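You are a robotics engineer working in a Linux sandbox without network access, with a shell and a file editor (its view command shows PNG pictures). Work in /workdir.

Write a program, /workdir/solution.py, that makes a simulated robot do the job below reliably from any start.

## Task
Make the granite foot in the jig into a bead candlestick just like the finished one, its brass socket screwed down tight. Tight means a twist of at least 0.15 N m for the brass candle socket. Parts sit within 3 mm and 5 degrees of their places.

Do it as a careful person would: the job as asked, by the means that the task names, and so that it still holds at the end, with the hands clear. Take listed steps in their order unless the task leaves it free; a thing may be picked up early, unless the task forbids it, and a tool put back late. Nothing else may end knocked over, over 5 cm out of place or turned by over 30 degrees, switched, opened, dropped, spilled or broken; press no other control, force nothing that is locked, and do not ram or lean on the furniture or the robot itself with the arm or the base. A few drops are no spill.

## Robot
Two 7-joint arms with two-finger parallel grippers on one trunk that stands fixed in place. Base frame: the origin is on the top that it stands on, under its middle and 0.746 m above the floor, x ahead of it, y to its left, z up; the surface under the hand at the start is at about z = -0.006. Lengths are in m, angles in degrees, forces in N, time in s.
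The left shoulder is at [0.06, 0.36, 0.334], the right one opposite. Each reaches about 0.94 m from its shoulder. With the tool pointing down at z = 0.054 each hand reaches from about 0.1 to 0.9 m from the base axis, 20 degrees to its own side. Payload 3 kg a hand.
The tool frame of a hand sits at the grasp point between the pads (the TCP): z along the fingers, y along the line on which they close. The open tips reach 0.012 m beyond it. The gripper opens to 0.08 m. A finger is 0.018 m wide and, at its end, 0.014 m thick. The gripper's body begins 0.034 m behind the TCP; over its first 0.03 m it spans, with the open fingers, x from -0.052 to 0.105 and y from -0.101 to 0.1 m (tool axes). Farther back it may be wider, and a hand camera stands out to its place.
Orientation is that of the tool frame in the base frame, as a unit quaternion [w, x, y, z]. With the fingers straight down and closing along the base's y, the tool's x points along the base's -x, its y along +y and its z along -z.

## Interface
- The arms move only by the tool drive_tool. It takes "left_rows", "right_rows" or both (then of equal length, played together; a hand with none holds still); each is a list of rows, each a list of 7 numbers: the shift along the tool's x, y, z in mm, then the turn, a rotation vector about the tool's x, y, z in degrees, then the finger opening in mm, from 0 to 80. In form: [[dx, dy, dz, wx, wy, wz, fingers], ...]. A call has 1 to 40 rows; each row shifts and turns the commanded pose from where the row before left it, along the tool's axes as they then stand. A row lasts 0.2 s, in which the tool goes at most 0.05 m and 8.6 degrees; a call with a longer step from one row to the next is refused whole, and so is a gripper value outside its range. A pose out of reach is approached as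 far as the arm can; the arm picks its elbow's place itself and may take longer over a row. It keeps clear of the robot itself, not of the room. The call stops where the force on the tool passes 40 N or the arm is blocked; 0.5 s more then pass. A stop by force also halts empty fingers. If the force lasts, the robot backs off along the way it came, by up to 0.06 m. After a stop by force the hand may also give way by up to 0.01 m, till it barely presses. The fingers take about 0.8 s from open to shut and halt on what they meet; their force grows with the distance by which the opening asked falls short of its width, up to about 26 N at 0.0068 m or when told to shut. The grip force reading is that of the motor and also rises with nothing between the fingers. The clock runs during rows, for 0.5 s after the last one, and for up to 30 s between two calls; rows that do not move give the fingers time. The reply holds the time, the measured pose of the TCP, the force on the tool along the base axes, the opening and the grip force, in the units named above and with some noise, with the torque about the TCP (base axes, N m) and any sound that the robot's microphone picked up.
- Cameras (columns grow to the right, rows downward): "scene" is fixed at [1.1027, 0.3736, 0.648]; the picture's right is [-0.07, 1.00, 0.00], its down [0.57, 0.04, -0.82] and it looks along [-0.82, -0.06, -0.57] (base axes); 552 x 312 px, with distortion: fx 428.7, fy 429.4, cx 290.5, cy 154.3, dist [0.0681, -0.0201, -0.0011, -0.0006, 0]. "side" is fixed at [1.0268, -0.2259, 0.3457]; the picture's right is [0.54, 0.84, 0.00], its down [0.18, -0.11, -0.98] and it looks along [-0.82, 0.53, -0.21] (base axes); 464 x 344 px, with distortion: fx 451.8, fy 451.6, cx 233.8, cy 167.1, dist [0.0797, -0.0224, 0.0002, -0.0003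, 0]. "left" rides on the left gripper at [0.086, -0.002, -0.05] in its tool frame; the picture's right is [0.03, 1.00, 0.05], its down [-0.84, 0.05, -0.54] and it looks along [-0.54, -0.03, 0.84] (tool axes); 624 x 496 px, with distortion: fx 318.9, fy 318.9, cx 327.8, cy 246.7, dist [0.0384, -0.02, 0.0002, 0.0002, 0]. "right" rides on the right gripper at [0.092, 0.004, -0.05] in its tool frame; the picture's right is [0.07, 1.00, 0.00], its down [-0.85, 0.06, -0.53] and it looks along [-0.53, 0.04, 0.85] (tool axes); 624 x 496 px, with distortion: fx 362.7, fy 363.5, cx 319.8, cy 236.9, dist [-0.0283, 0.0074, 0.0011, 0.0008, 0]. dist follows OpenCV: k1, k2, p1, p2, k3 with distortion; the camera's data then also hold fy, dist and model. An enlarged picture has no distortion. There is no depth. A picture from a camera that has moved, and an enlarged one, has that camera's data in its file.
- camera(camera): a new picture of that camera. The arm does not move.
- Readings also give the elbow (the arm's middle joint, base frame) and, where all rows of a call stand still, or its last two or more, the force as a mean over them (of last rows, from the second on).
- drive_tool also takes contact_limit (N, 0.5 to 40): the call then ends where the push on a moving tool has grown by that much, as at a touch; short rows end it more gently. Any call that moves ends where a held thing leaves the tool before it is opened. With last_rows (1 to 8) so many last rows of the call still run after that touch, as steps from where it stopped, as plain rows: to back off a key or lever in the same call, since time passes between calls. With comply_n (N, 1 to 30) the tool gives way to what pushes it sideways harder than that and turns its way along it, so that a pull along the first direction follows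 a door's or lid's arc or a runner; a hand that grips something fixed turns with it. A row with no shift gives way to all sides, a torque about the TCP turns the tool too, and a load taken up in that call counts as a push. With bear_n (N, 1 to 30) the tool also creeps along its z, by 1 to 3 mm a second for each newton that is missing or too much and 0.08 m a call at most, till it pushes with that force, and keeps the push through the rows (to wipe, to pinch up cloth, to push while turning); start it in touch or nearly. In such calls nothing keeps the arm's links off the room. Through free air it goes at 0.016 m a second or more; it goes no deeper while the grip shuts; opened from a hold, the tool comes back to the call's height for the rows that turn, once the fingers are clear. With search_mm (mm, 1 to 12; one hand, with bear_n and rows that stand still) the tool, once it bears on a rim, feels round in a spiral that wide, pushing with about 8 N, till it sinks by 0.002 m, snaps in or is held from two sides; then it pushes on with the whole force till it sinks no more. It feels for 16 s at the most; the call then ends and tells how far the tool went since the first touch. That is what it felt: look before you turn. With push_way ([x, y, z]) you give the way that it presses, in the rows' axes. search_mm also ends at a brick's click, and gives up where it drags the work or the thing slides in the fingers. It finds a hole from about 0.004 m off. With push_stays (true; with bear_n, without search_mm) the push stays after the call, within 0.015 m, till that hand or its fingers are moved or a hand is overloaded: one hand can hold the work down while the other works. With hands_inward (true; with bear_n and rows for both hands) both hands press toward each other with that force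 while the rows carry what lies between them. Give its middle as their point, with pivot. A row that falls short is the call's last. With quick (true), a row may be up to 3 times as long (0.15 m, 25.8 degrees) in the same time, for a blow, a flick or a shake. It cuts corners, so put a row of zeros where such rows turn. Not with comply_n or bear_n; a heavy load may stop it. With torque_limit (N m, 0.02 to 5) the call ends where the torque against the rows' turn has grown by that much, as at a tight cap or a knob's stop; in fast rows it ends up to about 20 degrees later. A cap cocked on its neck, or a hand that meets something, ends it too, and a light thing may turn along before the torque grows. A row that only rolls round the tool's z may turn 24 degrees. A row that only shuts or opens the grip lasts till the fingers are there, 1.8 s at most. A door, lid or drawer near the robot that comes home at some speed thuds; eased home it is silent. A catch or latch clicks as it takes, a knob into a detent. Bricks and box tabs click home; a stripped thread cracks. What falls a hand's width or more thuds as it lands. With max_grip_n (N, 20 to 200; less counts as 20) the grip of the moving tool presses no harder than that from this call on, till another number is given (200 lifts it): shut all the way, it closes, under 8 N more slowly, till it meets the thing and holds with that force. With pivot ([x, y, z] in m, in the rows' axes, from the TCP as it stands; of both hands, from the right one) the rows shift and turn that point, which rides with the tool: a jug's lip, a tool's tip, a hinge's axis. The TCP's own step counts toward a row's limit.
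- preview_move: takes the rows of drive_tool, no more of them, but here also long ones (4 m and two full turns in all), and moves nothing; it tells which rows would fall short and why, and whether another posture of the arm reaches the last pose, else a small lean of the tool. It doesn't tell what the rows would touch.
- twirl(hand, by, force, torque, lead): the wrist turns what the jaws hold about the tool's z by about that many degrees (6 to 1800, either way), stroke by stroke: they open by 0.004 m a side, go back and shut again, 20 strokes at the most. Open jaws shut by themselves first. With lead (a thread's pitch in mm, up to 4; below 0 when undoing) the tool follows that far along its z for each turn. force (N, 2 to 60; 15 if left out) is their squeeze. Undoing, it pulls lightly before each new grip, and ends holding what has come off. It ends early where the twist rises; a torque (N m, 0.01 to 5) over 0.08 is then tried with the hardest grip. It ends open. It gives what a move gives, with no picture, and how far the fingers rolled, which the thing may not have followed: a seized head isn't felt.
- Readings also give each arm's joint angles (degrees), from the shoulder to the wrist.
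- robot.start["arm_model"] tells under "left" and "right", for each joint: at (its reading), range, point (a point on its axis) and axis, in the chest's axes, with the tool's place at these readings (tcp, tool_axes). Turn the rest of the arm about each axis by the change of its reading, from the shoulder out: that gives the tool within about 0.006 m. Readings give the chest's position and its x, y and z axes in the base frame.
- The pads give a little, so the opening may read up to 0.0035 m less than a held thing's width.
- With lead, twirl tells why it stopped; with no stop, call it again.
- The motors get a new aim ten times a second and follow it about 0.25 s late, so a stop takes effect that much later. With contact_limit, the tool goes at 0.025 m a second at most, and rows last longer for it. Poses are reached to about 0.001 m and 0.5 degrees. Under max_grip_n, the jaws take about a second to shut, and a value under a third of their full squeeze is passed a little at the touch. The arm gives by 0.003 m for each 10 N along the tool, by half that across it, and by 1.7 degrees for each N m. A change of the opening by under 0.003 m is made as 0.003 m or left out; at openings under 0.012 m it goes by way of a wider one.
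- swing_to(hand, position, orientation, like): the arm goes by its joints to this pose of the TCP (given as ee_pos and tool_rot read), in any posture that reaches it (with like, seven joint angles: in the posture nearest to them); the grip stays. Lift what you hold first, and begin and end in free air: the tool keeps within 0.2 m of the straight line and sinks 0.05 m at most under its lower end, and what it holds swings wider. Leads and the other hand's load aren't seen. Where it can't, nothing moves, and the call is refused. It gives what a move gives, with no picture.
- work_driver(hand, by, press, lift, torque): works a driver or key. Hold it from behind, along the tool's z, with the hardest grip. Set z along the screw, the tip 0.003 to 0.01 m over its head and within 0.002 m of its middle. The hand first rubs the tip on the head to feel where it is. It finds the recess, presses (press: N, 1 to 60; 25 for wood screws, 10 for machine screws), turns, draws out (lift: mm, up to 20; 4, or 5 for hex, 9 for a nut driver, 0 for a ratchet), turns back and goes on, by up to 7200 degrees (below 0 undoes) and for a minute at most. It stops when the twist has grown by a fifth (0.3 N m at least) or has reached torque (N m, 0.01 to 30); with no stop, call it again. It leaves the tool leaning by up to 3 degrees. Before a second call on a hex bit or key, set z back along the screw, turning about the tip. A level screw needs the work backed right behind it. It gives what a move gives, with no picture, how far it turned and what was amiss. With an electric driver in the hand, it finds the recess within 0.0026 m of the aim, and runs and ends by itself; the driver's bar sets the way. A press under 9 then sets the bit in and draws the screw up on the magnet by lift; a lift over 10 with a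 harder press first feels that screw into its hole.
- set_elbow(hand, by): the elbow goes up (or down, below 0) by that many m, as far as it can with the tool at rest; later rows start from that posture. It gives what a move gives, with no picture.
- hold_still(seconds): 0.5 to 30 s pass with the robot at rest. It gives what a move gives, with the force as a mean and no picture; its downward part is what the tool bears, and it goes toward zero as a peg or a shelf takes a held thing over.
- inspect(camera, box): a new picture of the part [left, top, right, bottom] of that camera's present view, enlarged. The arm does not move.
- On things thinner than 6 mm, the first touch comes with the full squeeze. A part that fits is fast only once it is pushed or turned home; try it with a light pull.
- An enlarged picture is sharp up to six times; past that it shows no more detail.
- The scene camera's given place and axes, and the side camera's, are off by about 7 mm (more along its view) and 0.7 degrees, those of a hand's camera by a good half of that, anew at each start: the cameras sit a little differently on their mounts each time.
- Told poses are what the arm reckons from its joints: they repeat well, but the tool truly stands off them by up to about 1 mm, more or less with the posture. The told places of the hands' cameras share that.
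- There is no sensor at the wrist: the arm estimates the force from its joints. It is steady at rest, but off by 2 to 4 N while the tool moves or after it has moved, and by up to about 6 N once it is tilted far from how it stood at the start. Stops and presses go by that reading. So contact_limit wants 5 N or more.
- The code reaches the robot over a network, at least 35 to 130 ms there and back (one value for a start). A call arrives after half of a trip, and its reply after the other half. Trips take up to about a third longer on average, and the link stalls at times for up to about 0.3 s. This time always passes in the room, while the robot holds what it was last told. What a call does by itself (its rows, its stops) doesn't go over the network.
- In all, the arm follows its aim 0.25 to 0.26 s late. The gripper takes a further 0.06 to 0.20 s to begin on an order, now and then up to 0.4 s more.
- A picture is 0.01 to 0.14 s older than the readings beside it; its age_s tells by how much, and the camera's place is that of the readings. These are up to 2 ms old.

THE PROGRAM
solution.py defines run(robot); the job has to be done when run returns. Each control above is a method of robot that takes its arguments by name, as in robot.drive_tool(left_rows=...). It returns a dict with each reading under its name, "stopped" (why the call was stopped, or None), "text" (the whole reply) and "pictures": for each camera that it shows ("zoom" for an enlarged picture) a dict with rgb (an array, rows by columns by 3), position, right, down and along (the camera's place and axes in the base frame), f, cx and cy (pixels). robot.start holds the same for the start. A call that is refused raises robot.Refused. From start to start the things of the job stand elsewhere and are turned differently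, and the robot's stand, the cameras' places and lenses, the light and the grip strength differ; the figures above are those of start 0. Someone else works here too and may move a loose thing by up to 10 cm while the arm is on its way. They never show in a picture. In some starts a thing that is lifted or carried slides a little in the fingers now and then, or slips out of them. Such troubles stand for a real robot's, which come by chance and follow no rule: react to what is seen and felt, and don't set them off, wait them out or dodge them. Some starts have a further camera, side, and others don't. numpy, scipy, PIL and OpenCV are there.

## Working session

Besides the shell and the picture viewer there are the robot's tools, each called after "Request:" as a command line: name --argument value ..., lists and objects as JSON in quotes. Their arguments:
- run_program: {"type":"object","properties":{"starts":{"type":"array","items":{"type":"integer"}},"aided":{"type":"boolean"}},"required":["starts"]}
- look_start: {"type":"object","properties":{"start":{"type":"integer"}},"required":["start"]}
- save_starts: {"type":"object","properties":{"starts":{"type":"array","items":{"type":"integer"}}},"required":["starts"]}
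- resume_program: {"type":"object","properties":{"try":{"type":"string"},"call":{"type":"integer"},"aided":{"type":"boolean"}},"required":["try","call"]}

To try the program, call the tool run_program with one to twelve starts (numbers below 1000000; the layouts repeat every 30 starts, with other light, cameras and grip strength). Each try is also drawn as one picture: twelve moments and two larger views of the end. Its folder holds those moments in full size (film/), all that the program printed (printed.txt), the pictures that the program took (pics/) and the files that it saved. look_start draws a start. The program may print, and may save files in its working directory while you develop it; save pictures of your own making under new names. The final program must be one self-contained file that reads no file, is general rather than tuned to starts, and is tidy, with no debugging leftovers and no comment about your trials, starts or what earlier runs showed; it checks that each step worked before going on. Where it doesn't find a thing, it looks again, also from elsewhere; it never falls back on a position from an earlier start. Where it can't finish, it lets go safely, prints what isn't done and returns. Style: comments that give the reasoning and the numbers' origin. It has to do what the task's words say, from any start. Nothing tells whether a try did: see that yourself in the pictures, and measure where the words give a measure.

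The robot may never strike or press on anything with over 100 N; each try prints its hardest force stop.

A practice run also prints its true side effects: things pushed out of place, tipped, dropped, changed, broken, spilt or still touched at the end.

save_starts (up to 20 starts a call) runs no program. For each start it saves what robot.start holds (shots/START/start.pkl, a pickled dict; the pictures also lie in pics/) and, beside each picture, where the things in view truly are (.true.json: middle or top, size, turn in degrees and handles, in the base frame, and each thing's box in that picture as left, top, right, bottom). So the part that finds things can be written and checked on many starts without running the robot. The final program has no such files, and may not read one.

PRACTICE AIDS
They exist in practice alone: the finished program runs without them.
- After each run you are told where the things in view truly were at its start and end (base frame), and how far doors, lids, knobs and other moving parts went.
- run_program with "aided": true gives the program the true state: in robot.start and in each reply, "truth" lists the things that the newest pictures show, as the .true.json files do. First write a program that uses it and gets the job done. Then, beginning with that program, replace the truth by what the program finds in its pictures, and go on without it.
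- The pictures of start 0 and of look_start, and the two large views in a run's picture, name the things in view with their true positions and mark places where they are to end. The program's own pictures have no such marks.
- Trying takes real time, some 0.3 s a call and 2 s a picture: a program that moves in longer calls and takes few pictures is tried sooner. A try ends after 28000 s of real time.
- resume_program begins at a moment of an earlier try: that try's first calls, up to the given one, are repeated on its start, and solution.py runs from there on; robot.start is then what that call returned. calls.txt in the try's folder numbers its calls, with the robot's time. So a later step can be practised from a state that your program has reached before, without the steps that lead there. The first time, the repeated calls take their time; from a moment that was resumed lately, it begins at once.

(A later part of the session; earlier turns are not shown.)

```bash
            bead = Body(name, SHAPES[name], None, way_up * UP, crown.scale)
            bead.middle = at_height(crown.middle, bottom + bead.height / 2)
            colours = []
            for view in views:
                points = bead.surface(view)
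                flank = np.abs(points[:, 2] - bead.middle[2]) < 0.35 * bead.height
                colours += list(view.colours(points[flank & crown.shape.visible(crown.own(points), crown.own(view.eye))]))
            colour = colour_likeness(name, colours).mean() if colours else 0.0
            scored.append((colour + best_match(views, [bead], MM, MM, 2 * MM)[0], colour, bead))
        _, colour, bead = max(scored, key=lambda entry: entry[0])
        if colour < 0.25:
            raise Setback(f"bead {len(beads) + 1} of the candlestick is not clear")
        beads.append(bead)
        bottom += bead.height
    if abs(left) > 5 * MM or len({bead.name for bead in beads}) < len(beads):
        raise Setback(f"the beads read ({', '.join(bead.name for bead in beads)}) do not add up")
    return beads
EOF
cat > src/50_bench.py <<'EOF'


# ---------------------------------------------------------------------------
# The bench: what stands where, and looking to find out
# ---------------------------------------------------------------------------

SURVEY_HEIGHT = 0.56    # from here a hand camera shows about a metre of the table
WORK_RADIUS = 0.5       # round the jig; the job's things stand within it, other jobs' beyond
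NO_BALLS = np.zeros((0, 4))


def other(hand):
    return HANDS[hand == "left"]


class Bench:
    def __init__(self, rig):
        self.rig = rig
        scene = View(rig.robot.start["pictures"]["scene"])
        aim = scene.on_level(scene.middle, 0)       # the scene camera is aimed roughly at the work
        self.middle = np.clip(aim, [0.25, -0.55, 0], [0.45, 0.55, 0])
        self.seen_radius = -1.0     # nothing is surveyed yet, so the arms stay high
        self.table = 0.0
        self.scale = 1.0
        self.post = None            # the collar and rod of the foot in the jig
        self.jig_yaw = 0.0
        self.sample = None          # the pan and socket of the finished candlestick
        self.loose = {}             # parts on the table, as last seen
        self.clutter = NO_BALLS     # other things near the part last looked for
        self.stack = []             # parts on the rod

    # Getting about

    def plate(self):
        return Block(self.post.middle, self.table + PLATE_HEIGHT * self.scale,
                     half=(PLATE_HALF * self.scale,) * 2, yaw=self.jig_yaw)

    def candlestick_blocks(self):
        if self.seen_radius < 0:
            return []
        foot, sample = self.post.at(0), self.sample
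        slab, cleat = SLAB_HALF * self.scale, CLEAT_REACH * self.scale
        blocks = [Block(foot, foot[2], half=(slab, slab), yaw=self.jig_yaw),
                  *(Block(foot, foot[2] - 0.005, half=(cleat, 0.7 * slab), yaw=self.jig_yaw + more) for more in (0, 90)),
                  Block(foot, self.post.at(1)[2], THREAD.radius),
                  Block(sample.middle, self.table + 0.025, 0.055), Block(sample.middle, sample.at(1)[2] + 0.005, 0.023),
                  Block(sample.middle, sample.middle[2], 0.036, bottom=sample.at(0)[2] - 0.005)]
        return blocks + [self.block_round(body) for body in self.stack]

    @staticmethod
    def block_round(body):
        upright = abs(body.axis[2]) > 0.95
        half_height = body.height / 2 if upright else body.radius
        top, bottom = body.middle[2] + half_height, body.middle[2] - half_height
        if upright:
            return Block(body.middle, top, body.radius, bottom=bottom)
        yaw = np.degrees(np.arctan2(body.axis[1], body.axis[0]))
        return Block(body.middle, top, 0.004, (body.height / 2 - 0.003, body.radius - 0.004), yaw, bottom)

    def blocks(self, without=None):
        if self.seen_radius < 0:
            return []
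        parts = [self.block_round(body) for name, body in self.loose.items() if name != without]
        return self.candlestick_blocks() + [self.plate()] + parts

    def room(self, hand, tool=None, without=None, clutter=NO_BALLS, other_joints=RESTING):
        """The surroundings of one arm; as a rule the other one rests meanwhile."""
        frames = link_frames(other(hand), other_joints)
        links = LINK_BALLS[other(hand)] + [np.array([(0, 0, -0.07, 0.125)])]
        balls = np.vstack([TRUNK_BALLS, clutter, *(carried(frames[:, i], link)[0] for i, link in enumerate(links))])
        return Surroundings(hand, hand_balls(OPEN) if tool is None else tool, self.blocks(without),
                            balls, self.table, self.middle, self.seen_radius)

    def rest(self, hand):
        if np.abs(self.rig.joints(hand) - RESTING).max() > 15:
            self.rig.travel(self.room(hand, other_joints=self.rig.joints(other(hand))), RESTING)

    def go(self, options, purpose):
        """Swing to the first pose of the best option that turns out to be reachable."""
        reason = "no posture is clear"
        for option in itertools.islice(self.rig.workable(options), 8):
            try:
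                self.rest(other(option.hand))
                self.rig.travel(option.room, option.joints)
                if len(option.poses) == 1 or self.rig.would_reach(option.hand, option.poses[1:]):
                    return option
                reason = "the arm would fall short"
            except Setback as setback:
                reason = setback
        raise Setback(f"could not get into place to {purpose}: {reason}")

    # Looking

    def look_down(self, point, height, hands=HANDS, yaws=range(0, 360, 30), leeway=(0, 0.08, 0.16, 0.3)):
        """Put a camera over a point, or as near as it gets. Returns the hand and its yaw."""
        rooms = [self.room(hand) for hand in hands]
        for away in leeway:
            places = [at_height(point + away * heading(way), 0) for way in range(0, 360 if away else 1, 60)]
            options = [Option(room, [self.rig.viewpoint(room.hand, place, height, yaw, LOOK_DOWN)],
                              self.sight_cost(point, place + height * UP), yaw)
                       for room in rooms for place in places for yaw in yaws]
            with contextlib.suppress(Setback):
                option = self.go(options, "look down")
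                return option.hand, option.detail
        raise Setback("no camera gets over the place to be looked at")

    def from_two_sides(self, point, distance, yaws=range(0, 360, 15)):
        """Aim a camera at a point from one side, then from another, 45 degrees from above.
        Yields the hand each time."""
        for _ in range(2):
            options = []
            for room, yaw, further in itertools.product(map(self.room, HANDS), yaws, (0, 0.08, 0.18)):
                pose = self.rig.viewpoint(room.hand, point, distance + further, yaw, LOOK_DOWN - 45)
                options.append(Option(room, [pose], 12 * further + self.sight_cost(point, pose[0]), yaw))
            option = self.go(options, "look from the side")
            yield option.hand
            yaws = [option.detail + side * more for side in (-1, 1) for more in range(45, 136, 15)]

    def sight_cost(self, point, eye):
        """High where the trunk or the sample stands in the line of sight."""
        line = np.array(ball_row(point + 0.06 * unit(eye - point), eye, 0.025, 15))
        blocks = TRUNK_BLOCKS + [block for block in self.candlestick_blocks() if apart(block.middle, point) > 0.03]
        return 10 * (min(ball_gap(line, TRUNK_BALLS), *(block.gap(line).min() for block in blocks)) < 0)

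    def lookouts(self):
        """Places to look down from, nearest to the work first; together they show all that is in reach."""
        places = [*grid_points([0.2, 0.55], np.arange(-0.7, 0.71, 0.35), [0]),
                  *grid_points([-0.1], [-0.65, -0.18, 0.18, 0.65], [0])]
        return sorted(places, key=lambda place: apart(place, self.middle))

    # The first survey

    def check_cameras(self):
        """Calibrate both hand cameras over the work. Returns the pictures taken for it."""
        for hand in HANDS:
            position, rotation = self.rig.pose(hand)
            self.rig.move(hand, at_height(position, max(position[2], 0.33)), rotation)
        views = []
        for hand in sorted(HANDS, key=lambda hand: -apart(SHOULDER[hand], self.middle)):
            for share in (0, 0.3, 0.6, 1):      # failing that, ever nearer to where this arm works at ease
                point = self.middle + share * (SHOULDER[hand] * [1, 0.5, 0] + [0.35, 0, 0] - self.middle)
                with contextlib.suppress(Setback):
                    _, yaw = self.look_down(point, SURVEY_HEIGHT, [hand], leeway=[0])
                    before = self.rig.quarters(hand)
                    self.look_down(point, SURVEY_HEIGHT, [hand], range(yaw + 120, yaw + 241, 30), leeway=[0])
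                    after = self.rig.quarters(hand)
                    self.rig.calibrate(hand, before, after)
                    views += before + after
                    break
            else:
                raise Setback(f"the {hand} camera could not be checked")
        return views

    def find_candlesticks(self, views):
        """Find the bare foot and the finished candlestick; both stand on speckled slabs."""
        tried = []
        for lookout in self.lookouts():
            for place in granite_places(views):
                known = [body.middle for body in (self.post, self.sample) if body]
                if (len(known) < 2 and all(apart(place, p) > 0.08 for p in known)
                        and sum(apart(place, p) < 0.04 for p in tried) < 2):
                    tried.append(place)
                    with contextlib.suppress(Setback):
                        self.examine(place)
            if self.post and self.sample:
                self.middle, self.seen_radius = self.post.middle, WORK_RADIUS
                return
            views = self.rig.quarters(self.look_down(lookout, SURVEY_HEIGHT)[0])
        raise Setback("did not find " + ("the finished candlestick" if self.post else "the foot in its jig"))

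    def examine(self, place):
        """See whether a slab carries a bare rod, or a pan and a socket."""
        middle = at_height(place, 0.09)
        views = [self.rig.close_up(hand, middle, 0.11) for hand in self.from_two_sides(middle, 0.4)]
        guesses = Body("post", POST, middle, UP, 1.0), Body("sample", CROWN, at_height(place, 0.16), UP, 1.0)
        body, found = max((fit_body(views, best_match(views, [guess], 2 * MM, 0.028, 0.02)[1], 2.5 * MM, grow=0.05)
                           for guess in guesses), key=lambda fit: fit[1])
        if found > 0.28 and body.name == "post":
            self.post = body
        elif found > 0.28:
            self.sample = body

    def measure_foot(self):
        """The heights of collar and rod tip give the parts' scale and the table's height."""
        ends = [Body("collar", COLLAR, self.post.at(0) + COLLAR.height / 2 * UP, UP, self.post.scale),
                Body("thread", THREAD, self.post.at(1) - THREAD.height / 2 * UP, UP, 1.0)]
        pictures = [[self.rig.close_up(hand, end.middle, 0.025) for end in ends]
                    + [self.rig.close_up(hand, self.post.at(0), 0.09)]
                    for hand in self.from_two_sides(self.post.middle, 0.24)]
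        collar_views, thread_views, jig_views = map(list, zip(*pictures))
        (collar, collar_found), (thread, thread_found) = (
            fit_body(views, best_match(views, [end], 0.5 * MM, 2.5 * MM, 0.014)[1], 0.7 * MM, grow=0.03)
            for views, end in zip((collar_views, thread_views), ends))
        scale = (thread.at(1)[2] - collar.at(0)[2]) / POST.height
        if min(collar_found, thread_found) < 0.25 or abs(scale - collar.scale) > 0.04:
            raise Setback("the rod and its collar are not seen clearly")
        self.scale = scale
        self.post = replace(self.post, middle=(thread.at(1) + collar.at(0)) / 2, scale=scale)
        self.table = collar.at(0)[2] - (SLAB_HEIGHT + PLATE_HEIGHT) * scale
        plate = at_height(collar.middle, self.plate().top)
        self.jig_yaw = max(range(0, 90, 2), key=lambda yaw: sum(
            support(jig_views, lambda view: square_outline(middle, half * scale, yaw), np.zeros((1, 3)), 3 * MM)[0]
            for middle, half in ((plate, PLATE_HALF), (collar.at(0), SLAB_HALF))))

    def read_sample(self):
        """The finished candlestick's beads from the bottom up."""
        middle = at_height(self.sample.middle, 0.09)
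        bottom = self.table + (SLAB_HEIGHT + COLLAR.height) * self.sample.scale
        for yaws in (range(0, 360, 15), *np.arange(0, 360, 15).reshape(4, -1)):
            with contextlib.suppress(Setback):
                views = [self.rig.close_up(hand, middle, 0.085) for hand in self.from_two_sides(middle, 0.3, yaws)]
                return read_beads(views, self.sample, bottom)
        raise Setback("could not read the beads of the finished candlestick")

    # Loose parts

    def level_at(self, point):
        """Height of what a loose part lies on: the table or, if it rolled there, the jig's plate."""
        plate = self.plate()
        return plate.top if plate.gap(np.array([*at_height(point, self.table), 0])) < 0 else self.table

    def scan(self, hand):
        """Note the loose parts that a camera sees from above. Returns their names and the pictures."""
        views, seen = self.rig.quarters(hand), []
        for view, block in itertools.product(views, self.candlestick_blocks() + TRUNK_BLOCKS):
            view.cover(block.corners())
        for name in SHAPES:
            candidates = []
            for view in views:
                for pixel in likely_pixels(view, name, self.scale):
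                    level = self.level_at(view.on_level(pixel, self.table + 0.015))
                    score, body = best_match([view], list(resting_poses(name, self.scale, view, pixel, level)),
                                             1.5 * MM, 0.009)
                    candidates.append((score * np.sqrt(colour_match([view], body)), body.middle, body))
            for score, _, body in well_apart(candidates, 0.02)[:3]:
                if score > 0.15 and (body := self.confirm(hand, body, 0.006)):
                    self.loose[name] = body
                    seen.append(name)
                    break
        return seen, views

    def confirm(self, hand, rough, doubt):
        """The part's exact pose from a close-up, or None if it is not within doubt of the rough one."""
        view = self.rig.close_up(hand, rough.middle, max(rough.radius, rough.height / 2) + doubt + 0.008)
        guesses = resting_poses(rough.name, self.scale, view, view.project(rough.middle), self.level_at(rough.middle))
        _, body = best_match([view], list(guesses), 1.5 * MM, doubt)
        body, _ = fit_body([view], body, 1.5 * MM, (5, 5, 0), lean=8 * (abs(body.axis[2]) < 0.95), grow=0.005)
        outline, colour = best_match([view], [body], MM, 0)[0], colour_match([view], body)
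        return body if outline > 0.3 and colour > 0.35 else None

    def find(self, name):
        """Look for a part from straight above where it was last seen, then all round the work."""
        places = [self.middle] + sorted(self.lookouts(), key=lambda place: apart(place, self.middle))
        if name in self.loose:
            places.insert(0, None)
        for place in places:
            with contextlib.suppress(Setback):
                if place is not None and name not in self.scan(self.look_down(place, SURVEY_HEIGHT)[0])[0]:
                    continue
                seen, views = self.scan(self.look_down(self.loose[name].middle, 0.41)[0])
                if name in seen or place is not None:
                    body = self.loose[name]
                    self.seen_radius = max(WORK_RADIUS, apart(body.middle, self.middle) + 0.2)
                    self.note_clutter(views, body.middle)
                    return body
        raise Setback(f"did not find the {name} part")

    def note_clutter(self, views, middle):
        """Whatever near a part is darker than shade or not the table's colour may be in the hand's way."""
        cells = at_height(middle, self.table + 0.015) + grid_points(*[np.arange(-0.18, 0.181, 0.012)] * 2, [0])
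        odd = np.zeros(len(cells), bool)
        for view in views:
            for block in self.blocks() + BASE_PLATES:
                view.cover(replace(block, radius=block.radius + 0.008).corners())
            shown = view.shows(cells)
            if shown.sum() > 20:
                colours = view.colours(cells[shown]) + 5
                light = colours.sum(1)
                tint = colours / light[:, None]
                strange = np.linalg.norm(tint - np.median(tint, 0), axis=1) > 0.13
                usual = np.percentile(light, 35)
                odd[shown] |= (light < 0.42 * usual) | (strange & (light < usual))
        self.clutter = np.column_stack([cells[odd] + 0.012 * UP, np.zeros(odd.sum())])
EOF
cat > src/60_job.py <<'EOF'


# ---------------------------------------------------------------------------
# The job
# ---------------------------------------------------------------------------

PAD_MIDDLE = np.array([0.001, 0, 0.0045])   # in the tool frame; a part held here stays in the camera's view
GRIP_SHARE = {"blue": 0.7, "pan": 0.9, "socket": 0.7}   # height of the widest place, if not half way
FINGER_ROOM = 0.012     # opening beyond a part's width
HOVER = 0.065           # over a grip: clear of all loose things, with the part in the camera's view
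ROD_PASSES = 38         # from this tilt on, the rod passes the hand's body and a bead can be lowered far
SOCKET_SINKS = 4 * MM   # over the rod's tip, before its thread bites
PITCH = 0.8             # mm, an M5 thread
TIGHT = 0.25            # N m: well over the 0.15 asked, and under what the pads can hold


def line(first, last, rotation):
    """Poses along a straight way, near enough together for the clearance checks."""
    count = int(np.linalg.norm(last - first) / 0.02) + 2
    return [(position, rotation) for position in np.linspace(first, last, count)]


def tool_with(held):
    """Balls round the hand, a little open, and the part in it."""
    across = held.height if abs(held.axis[1]) > 0.7 else 2 * held.radius
    small = min(held.radius, held.height / 2)
    ring = [(*held.middle + frame_about(held.axis) @ heading(yaw) * (held.radius - small), small)
            for yaw in range(0, 360, 30 if held.name == "pan" else 360)]
    return hand_balls(across + FINGER_ROOM), np.array(ring + ball_row(held.at(0.2), held.at(0.8), 0.005, 2))


def rotation_for(axis, goal, yaw):
    """The tool rotation with this yaw that turns an axis in its frame to goal (up, or along the yaw)."""
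    tilt = np.degrees(np.arctan2(axis[0], -axis[2]) + np.arctan2(goal @ heading(yaw), goal[2]))
    rotation = tool_rotation(yaw, tilt)
    return Rotation.align_vectors(goal, rotation @ axis)[0].as_matrix() @ rotation


class Builder:
    def __init__(self, robot):
        self.rig = Rig(robot)
        self.bench = Bench(self.rig)
        self.hand = None        # the hand at work
        self.held = None        # the part in it, in its tool frame
        self.way_up = {}        # -1 for a bead that the sample has upside down
        self.way_out = None     # the height at which that hand is free to swing again

    def enter(self, options, purpose):
        option = self.bench.go(options, purpose)
        self.hand, self.way_out = option.hand, option.poses[0][0][2]
        return option

    def leave(self):
        """Straight up, the way the hand came."""
        if self.way_out is not None:
            position, rotation = self.rig.pose(self.hand)
            height, self.way_out = max(self.way_out, position[2]), None
            self.rig.move(self.hand, at_height(position, height), rotation, speed=0.05)

    def release(self):
        self.held = None
        self.rig.fingers(self.hand, self.rig.width(self.hand) + FINGER_ROOM)

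    # Picking up

    def grip_options(self, body, clutter):
        """Ways to grip a lying or standing part. Each is priced with the way onto the rod that it allows;
        one that allows none only serves to fetch the part to a better place."""
        bench = self.bench
        lie = np.degrees(np.arctan2(body.axis[1], body.axis[0]))
        yaws = np.arange(0, 360, 15) if abs(body.axis[2]) > 0.95 else lie + np.arange(0, 360, 90)
        rooms, onward, options = {}, {}, []
        for hand, tilt, yaw, higher in itertools.product(HANDS, (45, ROD_PASSES, 25, 12, 0, -12, -24), yaws, (0, 4 * MM)):
            rotation = tool_rotation(yaw, tilt)
            by_ends = abs(body.axis @ rotation[:, 1]) > 0.5
            if by_ends and abs(body.axis[2]) > 0.3:
                continue
            position = body.at(0.5 if by_ends else GRIP_SHARE.get(body.name, 0.5)) - rotation @ PAD_MIDDLE
            tips = np.abs(rotation[2]) @ [0.009, 0, 0.012]
            position[2] = max(position[2], bench.level_at(body.middle) + tips + 1.5 * MM) + higher
            held = self.top_outward(body.within(position, rotation))
            key = hand, *held.axis.round(1)
            if key not in onward:
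                best = None if by_ends else next(self.rig.workable(self.rod_options(hand, held, 30), afresh=True), None)
                onward[key] = best.cost if best else None
            opening = (body.height if by_ends else 2 * body.radius) + FINGER_ROOM
            if (hand, opening) not in rooms:
                rooms[hand, opening] = bench.room(hand, hand_balls(opening), body.name, clutter)
            direct = onward[key] is not None and not higher
            cost = (onward[key] if direct else 10 + abs(tilt - 12) / 30) + 1000 * higher
            options.append(Option(rooms[hand, opening], line(position + HOVER * UP, position, rotation),
                                  cost, (opening, direct)))
        return options

    @staticmethod
    def top_outward(held):
        """A bead that is the same both ways has its top at whichever end is handier."""
        flip = held.name in SAME_BOTH_WAYS and held.axis @ [0.2, 0, -1] < 0
        return replace(held, axis=-held.axis) if flip else held

    def pick(self, name):
        """Take a part from the table. Returns whether it is held so that it can go onto the rod."""
        rig, bench = self.rig, self.bench
        body = bench.find(name)
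        for _ in range(3):
            try:
                option = self.enter(self.grip_options(body, bench.clutter), f"grip the {name} part")
            except Setback:     # what looked like clutter may be mere shade; the touch will tell
                option = self.enter(self.grip_options(body, NO_BALLS), f"grip the {name} part")
            opening, direct = option.detail
            rig.fingers(self.hand, opening)
            planned, body = body, bench.confirm(self.hand, body, 0.012)
            if body is None:
                raise Setback(f"the {name} part is no longer where it was seen")
            bench.loose[name] = body
            if apart(body.middle, planned.middle) < 5 * MM and abs(body.axis @ planned.axis) > 0.99:
                break
        else:
            raise Setback(f"the {name} part does not keep still")
        position, rotation = option.poses[-1]
        position = position + at_height(body.middle - planned.middle, 0)
        rig.move(self.hand, position + 0.05 * UP, rotation)
        if rig.feel(self.hand, position, rotation) > 3 * MM:
            raise Setback(f"the hand touched something on its way down to the {name} part")
        rig.fingers(self.hand, 0)
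        if abs(rig.width(self.hand) + 1.5 * MM - (opening - FINGER_ROOM)) > 3.5 * MM:     # the pads give a little
            width = rig.width(self.hand)
            rig.fingers(self.hand, opening)
            raise Setback(f"the fingers shut to {width / MM:.0f} mm, which is not the {name} part's width")
        self.held = self.top_outward(body.within(*rig.pose(self.hand)))
        self.held.middle[1] = 0     # the fingers centre it
        self.leave()
        return direct

    def look_at_held(self):
        """Parts shift and tip between the pads, so the camera is asked how the part sits now."""
        pose = self.rig.pose(self.hand)
        body = self.held.moved(*pose)
        view = self.rig.close_up(self.hand, body.middle, max(body.radius, body.height / 2) + 0.012)
        pivot = body.at(GRIP_SHARE.get(body.name, 0.5))
        guesses = [replace(body, middle=body.middle - pivot).moved(pivot, turn(pose[1][:, 1], tip))
                   for tip in range(-40, 41, 8)]
        shifts = grid_points(np.arange(-2, 2.1), np.arange(-10, 10.1), [0]) * MM @ view.axes
        scores = np.array([support([view], guess.outline, shifts, MM) for guess in guesses])
        fits = []
        for index in np.argsort(-scores.max(1))[:3]:
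            guess = replace(guesses[index], middle=guesses[index].middle + shifts[scores[index].argmax()])
            fits.append(fit_body([view], guess, MM, (2, 2, 2), lean=4, grow=0.006))
        body, found = max(fits, key=lambda fit: fit[1])
        if found < 0.2:
            raise Setback(f"the {body.name} part is not seen clearly in the hand")
        self.held = body.within(*pose)

    # Putting down

    def free_spots(self):
        """The roomiest places that are surely on the table: those between things that stand on it."""
        bench = self.bench
        blocks = bench.blocks(self.held.name) + TRUNK_BLOCKS + BASE_PLATES
        things = [block.middle[:2] for block in blocks] + [bench.loose[self.held.name].middle[:2]]
        spots = at_height(bench.middle, bench.table) + grid_points(*[np.arange(-0.3, 0.31, 0.03)] * 2, [0])
        spots = spots[Delaunay(things).find_simplex(spots[:, :2]) >= 0]
        balls = np.column_stack([spots, np.zeros(len(spots))])
        room = np.min([block.gap(balls) - 0.4 * min(block.top, 0.2) for block in blocks], 0)
        return [spot for _, spot in well_apart(zip(room, spots), 0.06)[:5]]

    def put_down(self, turn_over=False):
        """Set the part on a free place: as it was picked up or, to turn it over, a quarter turn on."""
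        rig, bench = self.rig, self.bench
        self.look_at_held()
        held, lay = self.held, bench.loose[self.held.name]
        room = bench.room(self.hand, tool_with(held)[0], held.name)
        if turn_over:
            rotations = [rotation_for(held.axis, side * heading(yaw), yaw) for yaw in range(0, 360, 30) for side in (-1, 1)]
        elif abs(lay.axis[2]) > 0.95:
            rotations = [rotation_for(held.axis, lay.axis, yaw) for yaw in range(0, 360, 30)]
        else:
            rotations = [turn(UP, yaw) @ self.gripped_with for yaw in range(0, 360, 30)]
        options = []
        for (rank, spot), rotation in itertools.product(enumerate(self.free_spots()), rotations):
            standing = abs(rotation[2] @ held.axis) > 0.95
            position = spot + (held.height / 2 if standing else held.radius) * UP - rotation @ held.middle
            lowest = (room.tool[:, :3] @ rotation[2] - room.tool[:, 3]).min() + position[2]
            if lowest > bench.table - 2 * MM:
                options.append(Option(room, line(position + HOVER * UP, position, rotation), rank / 2))
        position, rotation = self.enter(options, f"put the {held.name} part down").poses[-1]
        if rig.feel(self.hand, position - MM * UP, rotation) > 6 * MM:
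            raise Setback(f"something is in the way where the {held.name} part was to be put down")
        bench.loose[held.name] = held.moved(*rig.pose(self.hand))
        self.release()
        self.leave()

    # Threading

    def seated(self, name):
        """A part as it will sit on the rod; the socket as it sits before it is screwed down."""
        bench = self.bench
        body = Body(name, SHAPES[name], None, self.way_up.get(name, 1) * UP, bench.scale)
        bottom = bench.post.at(0)[2] + COLLAR.height * bench.scale + sum(below.height for below in bench.stack)
        if name == "socket":
            bottom = bench.post.at(1)[2] - SOCKET_SINKS
        body.middle = at_height(bench.post.middle, bottom + body.height / 2)
        return body

    def onto_tip(self, held, yaw):
        """The tool pose that stands the held part upright with its bore's mouth on the rod's tip."""
        axis = self.way_up.get(held.name, 1) * held.axis
        rotation = rotation_for(axis, UP, yaw)
        return self.bench.post.at(1) - rotation @ (held.middle - axis * held.height / 2), rotation

    def way_down(self, held, pose):
        """How far the part can be lowered from the tip: to its seat, or till the rod nears the hand."""
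        tip = self.bench.post.at(1)
        balls = carried(pose_frames([pose]), tool_with(held)[0])[0]
        over = balls[apart(balls, tip) < balls[:, 3] + THREAD.radius + 2.5 * MM]
        seat = self.seated(held.name)
        return min([tip[2] - seat.middle[2] + seat.height / 2, *(over[:, 2] - over[:, 3] - tip[2] - 4 * MM)])

    def rod_options(self, hand, held, yaw_step=15):
        """Ways onto the rod: two poses from which the camera sees its tip past the part, then down."""
        bench, camera = self.bench, self.rig.mounted[hand].eye
        room = bench.room(hand, tool_with(held)[0], held.name)
        room.blocks = [block for block in room.blocks if block.radius != THREAD.radius]
        tip, seat, options = bench.post.at(1), self.seated(held.name), []
        for yaw in range(0, 360, yaw_step):
            position, rotation = self.onto_tip(held, yaw)
            depth = self.way_down(held, (position, rotation))
            ahead = (tip - position - 0.03 * UP) @ rotation - camera
            # The held part hides what lies more than 40 degrees off the fingers' direction.
            back = max(0.025, -ahead[0] / np.tan(np.radians(40)) - ahead[2])
            looks = [(position + 0.03 * UP + rotation @ [0, side * 0.02, -back], rotation) for side in (-1, 1)]
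            fall = tip[2] - depth - (seat.middle[2] - seat.height / 2)
            tilt = np.degrees(np.arctan2(rotation[2, 0], -rotation[2, 2]))
            options.append(Option(room, looks + line(position + 0.02 * UP, position - depth * UP, rotation),
                                  70 * fall + abs(tilt - 25) / 60, yaw))
        return options

    def put_on_rod(self):
        rig, bench, hand, name = self.rig, self.bench, self.hand, self.held.name
        option = self.enter(self.rod_options(hand, self.held), f"put the {name} part on the rod")
        # The foot has play in its jig and the arm's error changes with its posture,
        # so the tip is sighted anew by the hand that is about to use it.
        thread = Body("thread", THREAD, bench.post.at(1) - THREAD.height / 2 * UP, UP, 1.0)
        views = [rig.close_up(hand, thread.middle, 0.012)]
        rig.move(hand, *option.poses[1])
        views.append(rig.close_up(hand, thread.middle, 0.012))
        thread, found = fit_body(views, best_match(views, [thread], 0.4 * MM, 4 * MM, 1.2 * MM)[1], 0.4 * MM, (3, 3, 0.7))
        if found < 0.2:
            raise Setback("the rod's tip is not seen clearly")
        off = thread.at(1) - bench.post.at(1)

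        self.look_at_held()
        position, rotation = self.onto_tip(self.held, option.detail)
        if angle_between(rotation[:, 2], option.poses[0][1][:, 2]) > 8:
            raise Setback(f"the {name} part has tipped in the fingers")
        depth = self.way_down(self.held, (position, rotation))
        position += off
        rig.move(hand, position + 0.012 * UP, rotation)
        rig.move(hand, position + 0.004 * UP, rotation, speed=0.02)
        sunk = depth + MM - rig.feel(hand, position - (depth + MM) * UP, rotation)
        if sunk < min(0.6 * depth, 6 * MM):
            raise Setback(f"the {name} part stopped {sunk / MM:.1f} mm past the rod's tip")
        self.release()
        self.leave()
        rig.move(hand, *option.poses[1])
        self.check_seat(name, [hand])

    def check_seat(self, name, hands):
        """Add a part to the stack once it is seen on its seat; if not at once, then from the sides."""
        bench, seat = self.bench, self.seated(name)
        for lookers in (hands, bench.from_two_sides(seat.middle, 0.24)):
            views = [self.rig.close_up(hand, seat.middle, seat.radius + 0.018) for hand in lookers]
            body, found = fit_body(views, best_match(views, [seat], MM, 2 * MM, 4 * MM)[1], MM, lean=2)
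            if (found > 0.2 and colour_match(views, body) > 0.35 and apart(body.middle, seat.middle) < 3.5 * MM
                    and abs(body.middle[2] - seat.middle[2]) < 3 * MM):
                bench.loose.pop(name, None)
                bench.stack.append(seat)
                return
        raise Setback(f"the {name} part is not seen on its seat")

    def add(self, name):
        """Get one part onto the rod, starting again from wherever a setback leaves it."""
        failed = 0
        for _ in range(12):
            try:
                self.leave()
                if self.held is None:
                    failed = 0
                    if not self.pick(name):
                        self.put_down(turn_over=self.upside_down(name))
                        continue
                if failed == 3:     # a fresh grip may do better
                    self.put_down()
                    continue
                self.put_on_rod()
                return
            except Slipped:
                print(f"The {name} part slipped out of the fingers.")
                self.held = None
                self.rig.fingers(self.hand, 0.04)
            except Setback as setback:
                print(f"Setback: {setback}.")
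                failed += 1
        raise Setback(f"the {name} part would not go on")

    def upside_down(self, name):
        return name not in SAME_BOTH_WAYS and self.way_up.get(name, 1) * self.bench.loose[name].axis[2] < -0.95

    # Screwing down

    def screw_down(self):
        """Turn the socket from above, in strokes as long as the room round the hand allows."""
        rig, bench = self.rig, self.bench
        socket = bench.stack[-1]
        opening, grip = 2 * socket.radius + 8 * MM, socket.at(1) - 7 * MM * UP
        options = []
        for hand in HANDS:
            room = bench.room(hand, hand_balls(opening + 4 * MM))
            for yaw, stroke in itertools.product(range(0, 360, 15), (150, 90, 45)):
                poses = line(grip + 0.05 * UP, grip, tool_rotation(yaw, 0))
                poses += [(grip, tool_rotation(yaw - rolled, 0)) for rolled in range(15, stroke + 16, 15)]
                options.append(Option(room, poses, 300 / stroke, stroke))
        option = self.enter(options, "screw the socket down")
        hand, stroke, rotation = self.hand, option.detail, option.poses[0][1]
        rig.fingers(hand, opening)
        views = [rig.close_up(hand, socket.middle, 0.03)]
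        seen, found = fit_body(views, best_match(views, [socket], MM, 4 * MM)[1], MM, (3, 3, 0.5), lean=3, grow=0.005)
        if found < 0.2:
            raise Setback("the socket is not seen on the rod")
        grip = at_height(seen.at(0.1), grip[2])     # a socket that leans is set upright by the grip
        rig.move(hand, grip + 0.025 * UP, rotation)
        if rig.feel(hand, grip, rotation) > 3 * MM:
            raise Setback("the fingers touched the socket on their way down")
        turned, tight = 0, 0
        while tight < 2:    # the first stop may come a little early, so it has to be felt twice
            if turned > 12 * 360:       # the thread is only 15 turns long
                raise Setback("the socket turns without getting tight")
            stopped = rig.call("twirl", hand=hand, by=stroke, torque=TIGHT, lead=PITCH)
            tight = tight + 1 if stopped and "torque asked" in stopped else 0
            turned += stroke
            rig.roll_to(hand, at_height(grip, max(rig.pose(hand)[0][2], grip[2] - 5 * MM)), rotation)
        self.leave()

    def check_whole(self, beads):
        """Read the new candlestick the way the sample was read."""
        bench = self.bench
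        pan = bench.stack[-2]
        crown = Body("crown", CROWN, pan.at(0) + CROWN.height * bench.scale / 2 * UP, UP, bench.scale)
        socket = replace(bench.stack[-1], middle=crown.at(1) - bench.stack[-1].height / 2 * UP)
        pictures = [(self.rig.close_up(hand, bench.post.middle, 0.085), self.rig.close_up(hand, crown.middle, 0.04))
                    for hand in bench.from_two_sides(bench.post.at(0.6), 0.26)]
        whole, top = map(list, zip(*pictures))
        read = read_beads(whole, crown, bench.stack[0].middle[2] - bench.stack[0].height / 2)
        if [bead.name for bead in read] != [bead.name for bead in beads]:
            raise Setback("the beads do not look like the sample's")
        seen, found = fit_body(top, best_match(top, [socket], MM, 2 * MM, 6 * MM)[1], MM, lean=3)
        if found < 0.2 or np.linalg.norm(seen.middle - socket.middle) > 3 * MM or angle_between(seen.axis, UP) > 5:
            raise Setback("the socket is not seen down on the pan")

    def finish(self):
        """Let go safely and take both hands clear."""
        for step in (self.leave, lambda: self.held and self.put_down(), *(partial(self.bench.rest, h) for h in HANDS)):
            with contextlib.suppress(Setback, Slipped):
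                step()


def run(robot):
    builder = Builder(robot)
    bench = builder.bench
    undone = ["the beads", "pan", "socket", "tightening"]
    try:
        bench.find_candlesticks(bench.check_cameras())
        bench.measure_foot()
        beads = bench.read_sample()
        builder.way_up = {bead.name: bead.axis[2] for bead in beads}
        undone[:1] = [bead.name for bead in beads]
        while len(undone) > 1:
            builder.add(undone[0])
            undone.pop(0)
        builder.screw_down()
        undone = ["the final check"]
        builder.check_whole(beads)
        print("The candlestick is built and its socket is tight.")
    except Setback as setback:
        print(f"Stopped because {setback}. Not done: {', '.join(undone)}.")
    builder.finish()
EOF
python - <<'EOF'
import re
s=open('src/00_head.py').read()
s=s.replace("import dataclass, replace\n","import dataclass, replace\nfrom functools import partial\n").replace("from scipy.spatial.transform","from scipy.spatial import Delaunay\nfrom scipy.spatial.transform")
s=s.replace('''def unit(''','''class Slipped(Exception):
    """The part in the hand has left the fingers."""


def unit(''',1)
open('src/00_head.py','w').write(s)
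s=open('src/10_arm.py').read()
s=s.replace('''OWN_GAP =''','''BASE_PLATES = [Block(shoulder - [0.032, 0, 0], 0.004, half=(0.13, 0.105)) for shoulder in SHOULDER.values()]
OWN_GAP =''',1)
open('src/10_arm.py','w').write(s)
s=open('src/40_rig.py').read()
s=s.replace('''        try:
            self.reading = getattr(self.robot, control)(**arguments)
        except self.robot.Refused as refusal:
            raise Setback(f"{control} was refused: {refusal}") from None
        return''','''        holding = [hand for hand in HANDS if self.holds(hand)]
        try:
            self.reading = getattr(self.robot, control)(**arguments)
        except self.robot.Refused as refusal:
            raise Setback(f"{control} was refused: {refusal}") from None
        if any(self.opening[hand] == 0 and not self.holds(hand) for hand in holding):
            raise Slipped
        return''')
s=s.replace('''    def call(self''','''    def holds(self, hand):
        return self.width(hand) > 0.008 and self.reading[f"{hand}_gripper_force"] > GRIP_N / 4

    def call(self''',1)
s=s.replace('''    def workable(self, options):
        """The options that the arm can follow without touching anything, best first, with their postures."""''','''    def workable(self, options, afresh=False):
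        """The options that the arm can follow without touching anything, best first, with their postures.
        The way from the present posture counts too, unless the options are weighed afresh for later."""''')
s=s.replace('''                costs = option.cost + strain(option.hand, joints) + np.linalg.norm(
                    (joints - self.joints(option.hand)) * JOINT_WEIGHT, axis=1) / 150
''','''                way = np.linalg.norm((joints - self.joints(option.hand)) * JOINT_WEIGHT, axis=1)
                costs = option.cost + strain(option.hand, joints) + (0 if afresh else way / 150)
''')
s=s.replace('''    def fingers(self''','''    def roll_to(self, hand, position, rotation):
        """Roll about the fingers' own direction, for which rows may be three times as long."""
        now, turned = self.pose(hand)
        roll = Rotation.from_matrix(turned.T @ rotation).as_rotvec(degrees=True)[2]
        count = int(abs(roll) / 23) + 1
        self.call("drive_tool", **{f"{hand}_rows": [[0, 0, 0, 0, 0, roll / count, self.opening[hand] / MM]] * count})
        self.move(hand, position, rotation)

    def fingers(self''',1)
open('src/40_rig.py','w').write(s)
EOF
```

```text
(no output)
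```

```bash
cd /workdir && ls -la . src dev runs && wc -l src/*.py
```

```text
.:
total 104
drwxr-xr-x  9 agent agent  4096 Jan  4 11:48 .
drwxr-xr-x 22 root  root   4096 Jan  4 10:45 ..
drwxr-xr-x  2 agent agent  4096 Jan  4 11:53 dev
drwxr-xr-x  2 agent agent  4096 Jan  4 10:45 pics
drwxr-xr-x 17 agent agent  4096 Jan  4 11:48 runs
drwxr-xr-x 32 agent agent  4096 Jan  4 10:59 shots
-rw-r--r--  1 agent agent 58890 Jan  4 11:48 solution.py
drwxr-xr-x  2 agent agent  4096 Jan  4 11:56 src
drwxr-xr-x  3 agent agent  4096 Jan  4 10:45 start0
drwxr-xr-x  2 agent agent  4096 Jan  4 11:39 view

dev:
total 56
drwxr-xr-x 2 agent agent 4096 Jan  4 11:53 .
drwxr-xr-x 9 agent agent 4096 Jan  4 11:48 ..
-rw-r--r-- 1 agent agent 3345 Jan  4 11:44 collect1.py
-rw-r--r-- 1 agent agent 1282 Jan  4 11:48 collect2.py
-rw-r--r-- 1 agent agent 2194 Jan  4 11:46 common.py
-rw-r--r-- 1 agent agent 1906 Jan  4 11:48 debug.py
-rw-r--r-- 1 agent agent 4354 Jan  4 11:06 kin0.py
-rw-r--r-- 1 agent agent 2973 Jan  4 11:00 lib0.py
-rw-r--r-- 1 agent agent 2777 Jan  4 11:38 padfit.py
-rw-r--r-- 1 agent agent 2267 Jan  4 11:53 prof.py
-rw-r--r-- 1 agent agent  407 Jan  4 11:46 show.py
-rw-r--r-- 1 agent agent  530 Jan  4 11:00 showlog.py
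-rw-r--r-- 1 agent agent  783 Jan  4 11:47 t.py

runs:
total 68
drwxr-xr-x 17 agent agent 4096 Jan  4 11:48 .
drwxr-xr-x  9 agent agent 4096 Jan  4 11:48 ..
drwxr-xr-x  4 agent agent 4096 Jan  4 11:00 003_start0
drwxr-xr-x  4 agent agent 4096 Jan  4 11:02 004_start0
drwxr-xr-x  4 agent agent 4096 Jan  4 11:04 005_start20
drwxr-xr-x  4 agent agent 4096 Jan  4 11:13 006_start20
drwxr-xr-x  4 agent agent 4096 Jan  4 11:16 007_start20
drwxr-xr-x  4 agent agent 4096 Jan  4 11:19 008_start20
drwxr-xr-x  4 agent agent 4096 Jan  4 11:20 009_start20
drwxr-xr-x  4 agent agent 4096 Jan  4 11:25 010_start20
drwxr-xr-x  4 agent agent 4096 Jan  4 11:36 011_start20
drwxr-xr-x  4 agent agent 4096 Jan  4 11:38 012_start7
drwxr-xr-x  4 agent agent 4096 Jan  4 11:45 013_start30
drwxr-xr-x  4 agent agent 4096 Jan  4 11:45 013_start34
drwxr-xr-x  4 agent agent 4096 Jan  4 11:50 014_start30
drwxr-xr-x  4 agent agent 4096 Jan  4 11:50 014_start39
drwxr-xr-x  4 agent agent 4096 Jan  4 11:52 014_start50

src:
total 116
drwxr-xr-x 2 agent agent  4096 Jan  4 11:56 .
drwxr-xr-x 9 agent agent  4096 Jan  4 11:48 ..
-rw-r--r-- 1 agent agent  1949 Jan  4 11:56 00_head.py
-rw-r--r-- 1 agent agent 14736 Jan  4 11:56 10_arm.py
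-rw-r--r-- 1 agent agent  8971 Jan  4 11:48 20_vision.py
-rw-r--r-- 1 agent agent  9842 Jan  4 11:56 30_shapes.py
-rw-r--r-- 1 agent agent  6742 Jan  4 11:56 35_find.py
-rw-r--r-- 1 agent agent 13601 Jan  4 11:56 40_rig.py
-rw-r--r-- 1 agent agent 16036 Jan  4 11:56 50_bench.py
-rw-r--r-- 1 agent agent 21187 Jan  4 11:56 60_job.py
   72 src/00_head.py
  282 src/10_arm.py
  180 src/20_vision.py
  196 src/30_shapes.py
  134 src/35_find.py
  259 src/40_rig.py
  283 src/50_bench.py
  386 src/60_job.py
 1792 total
```

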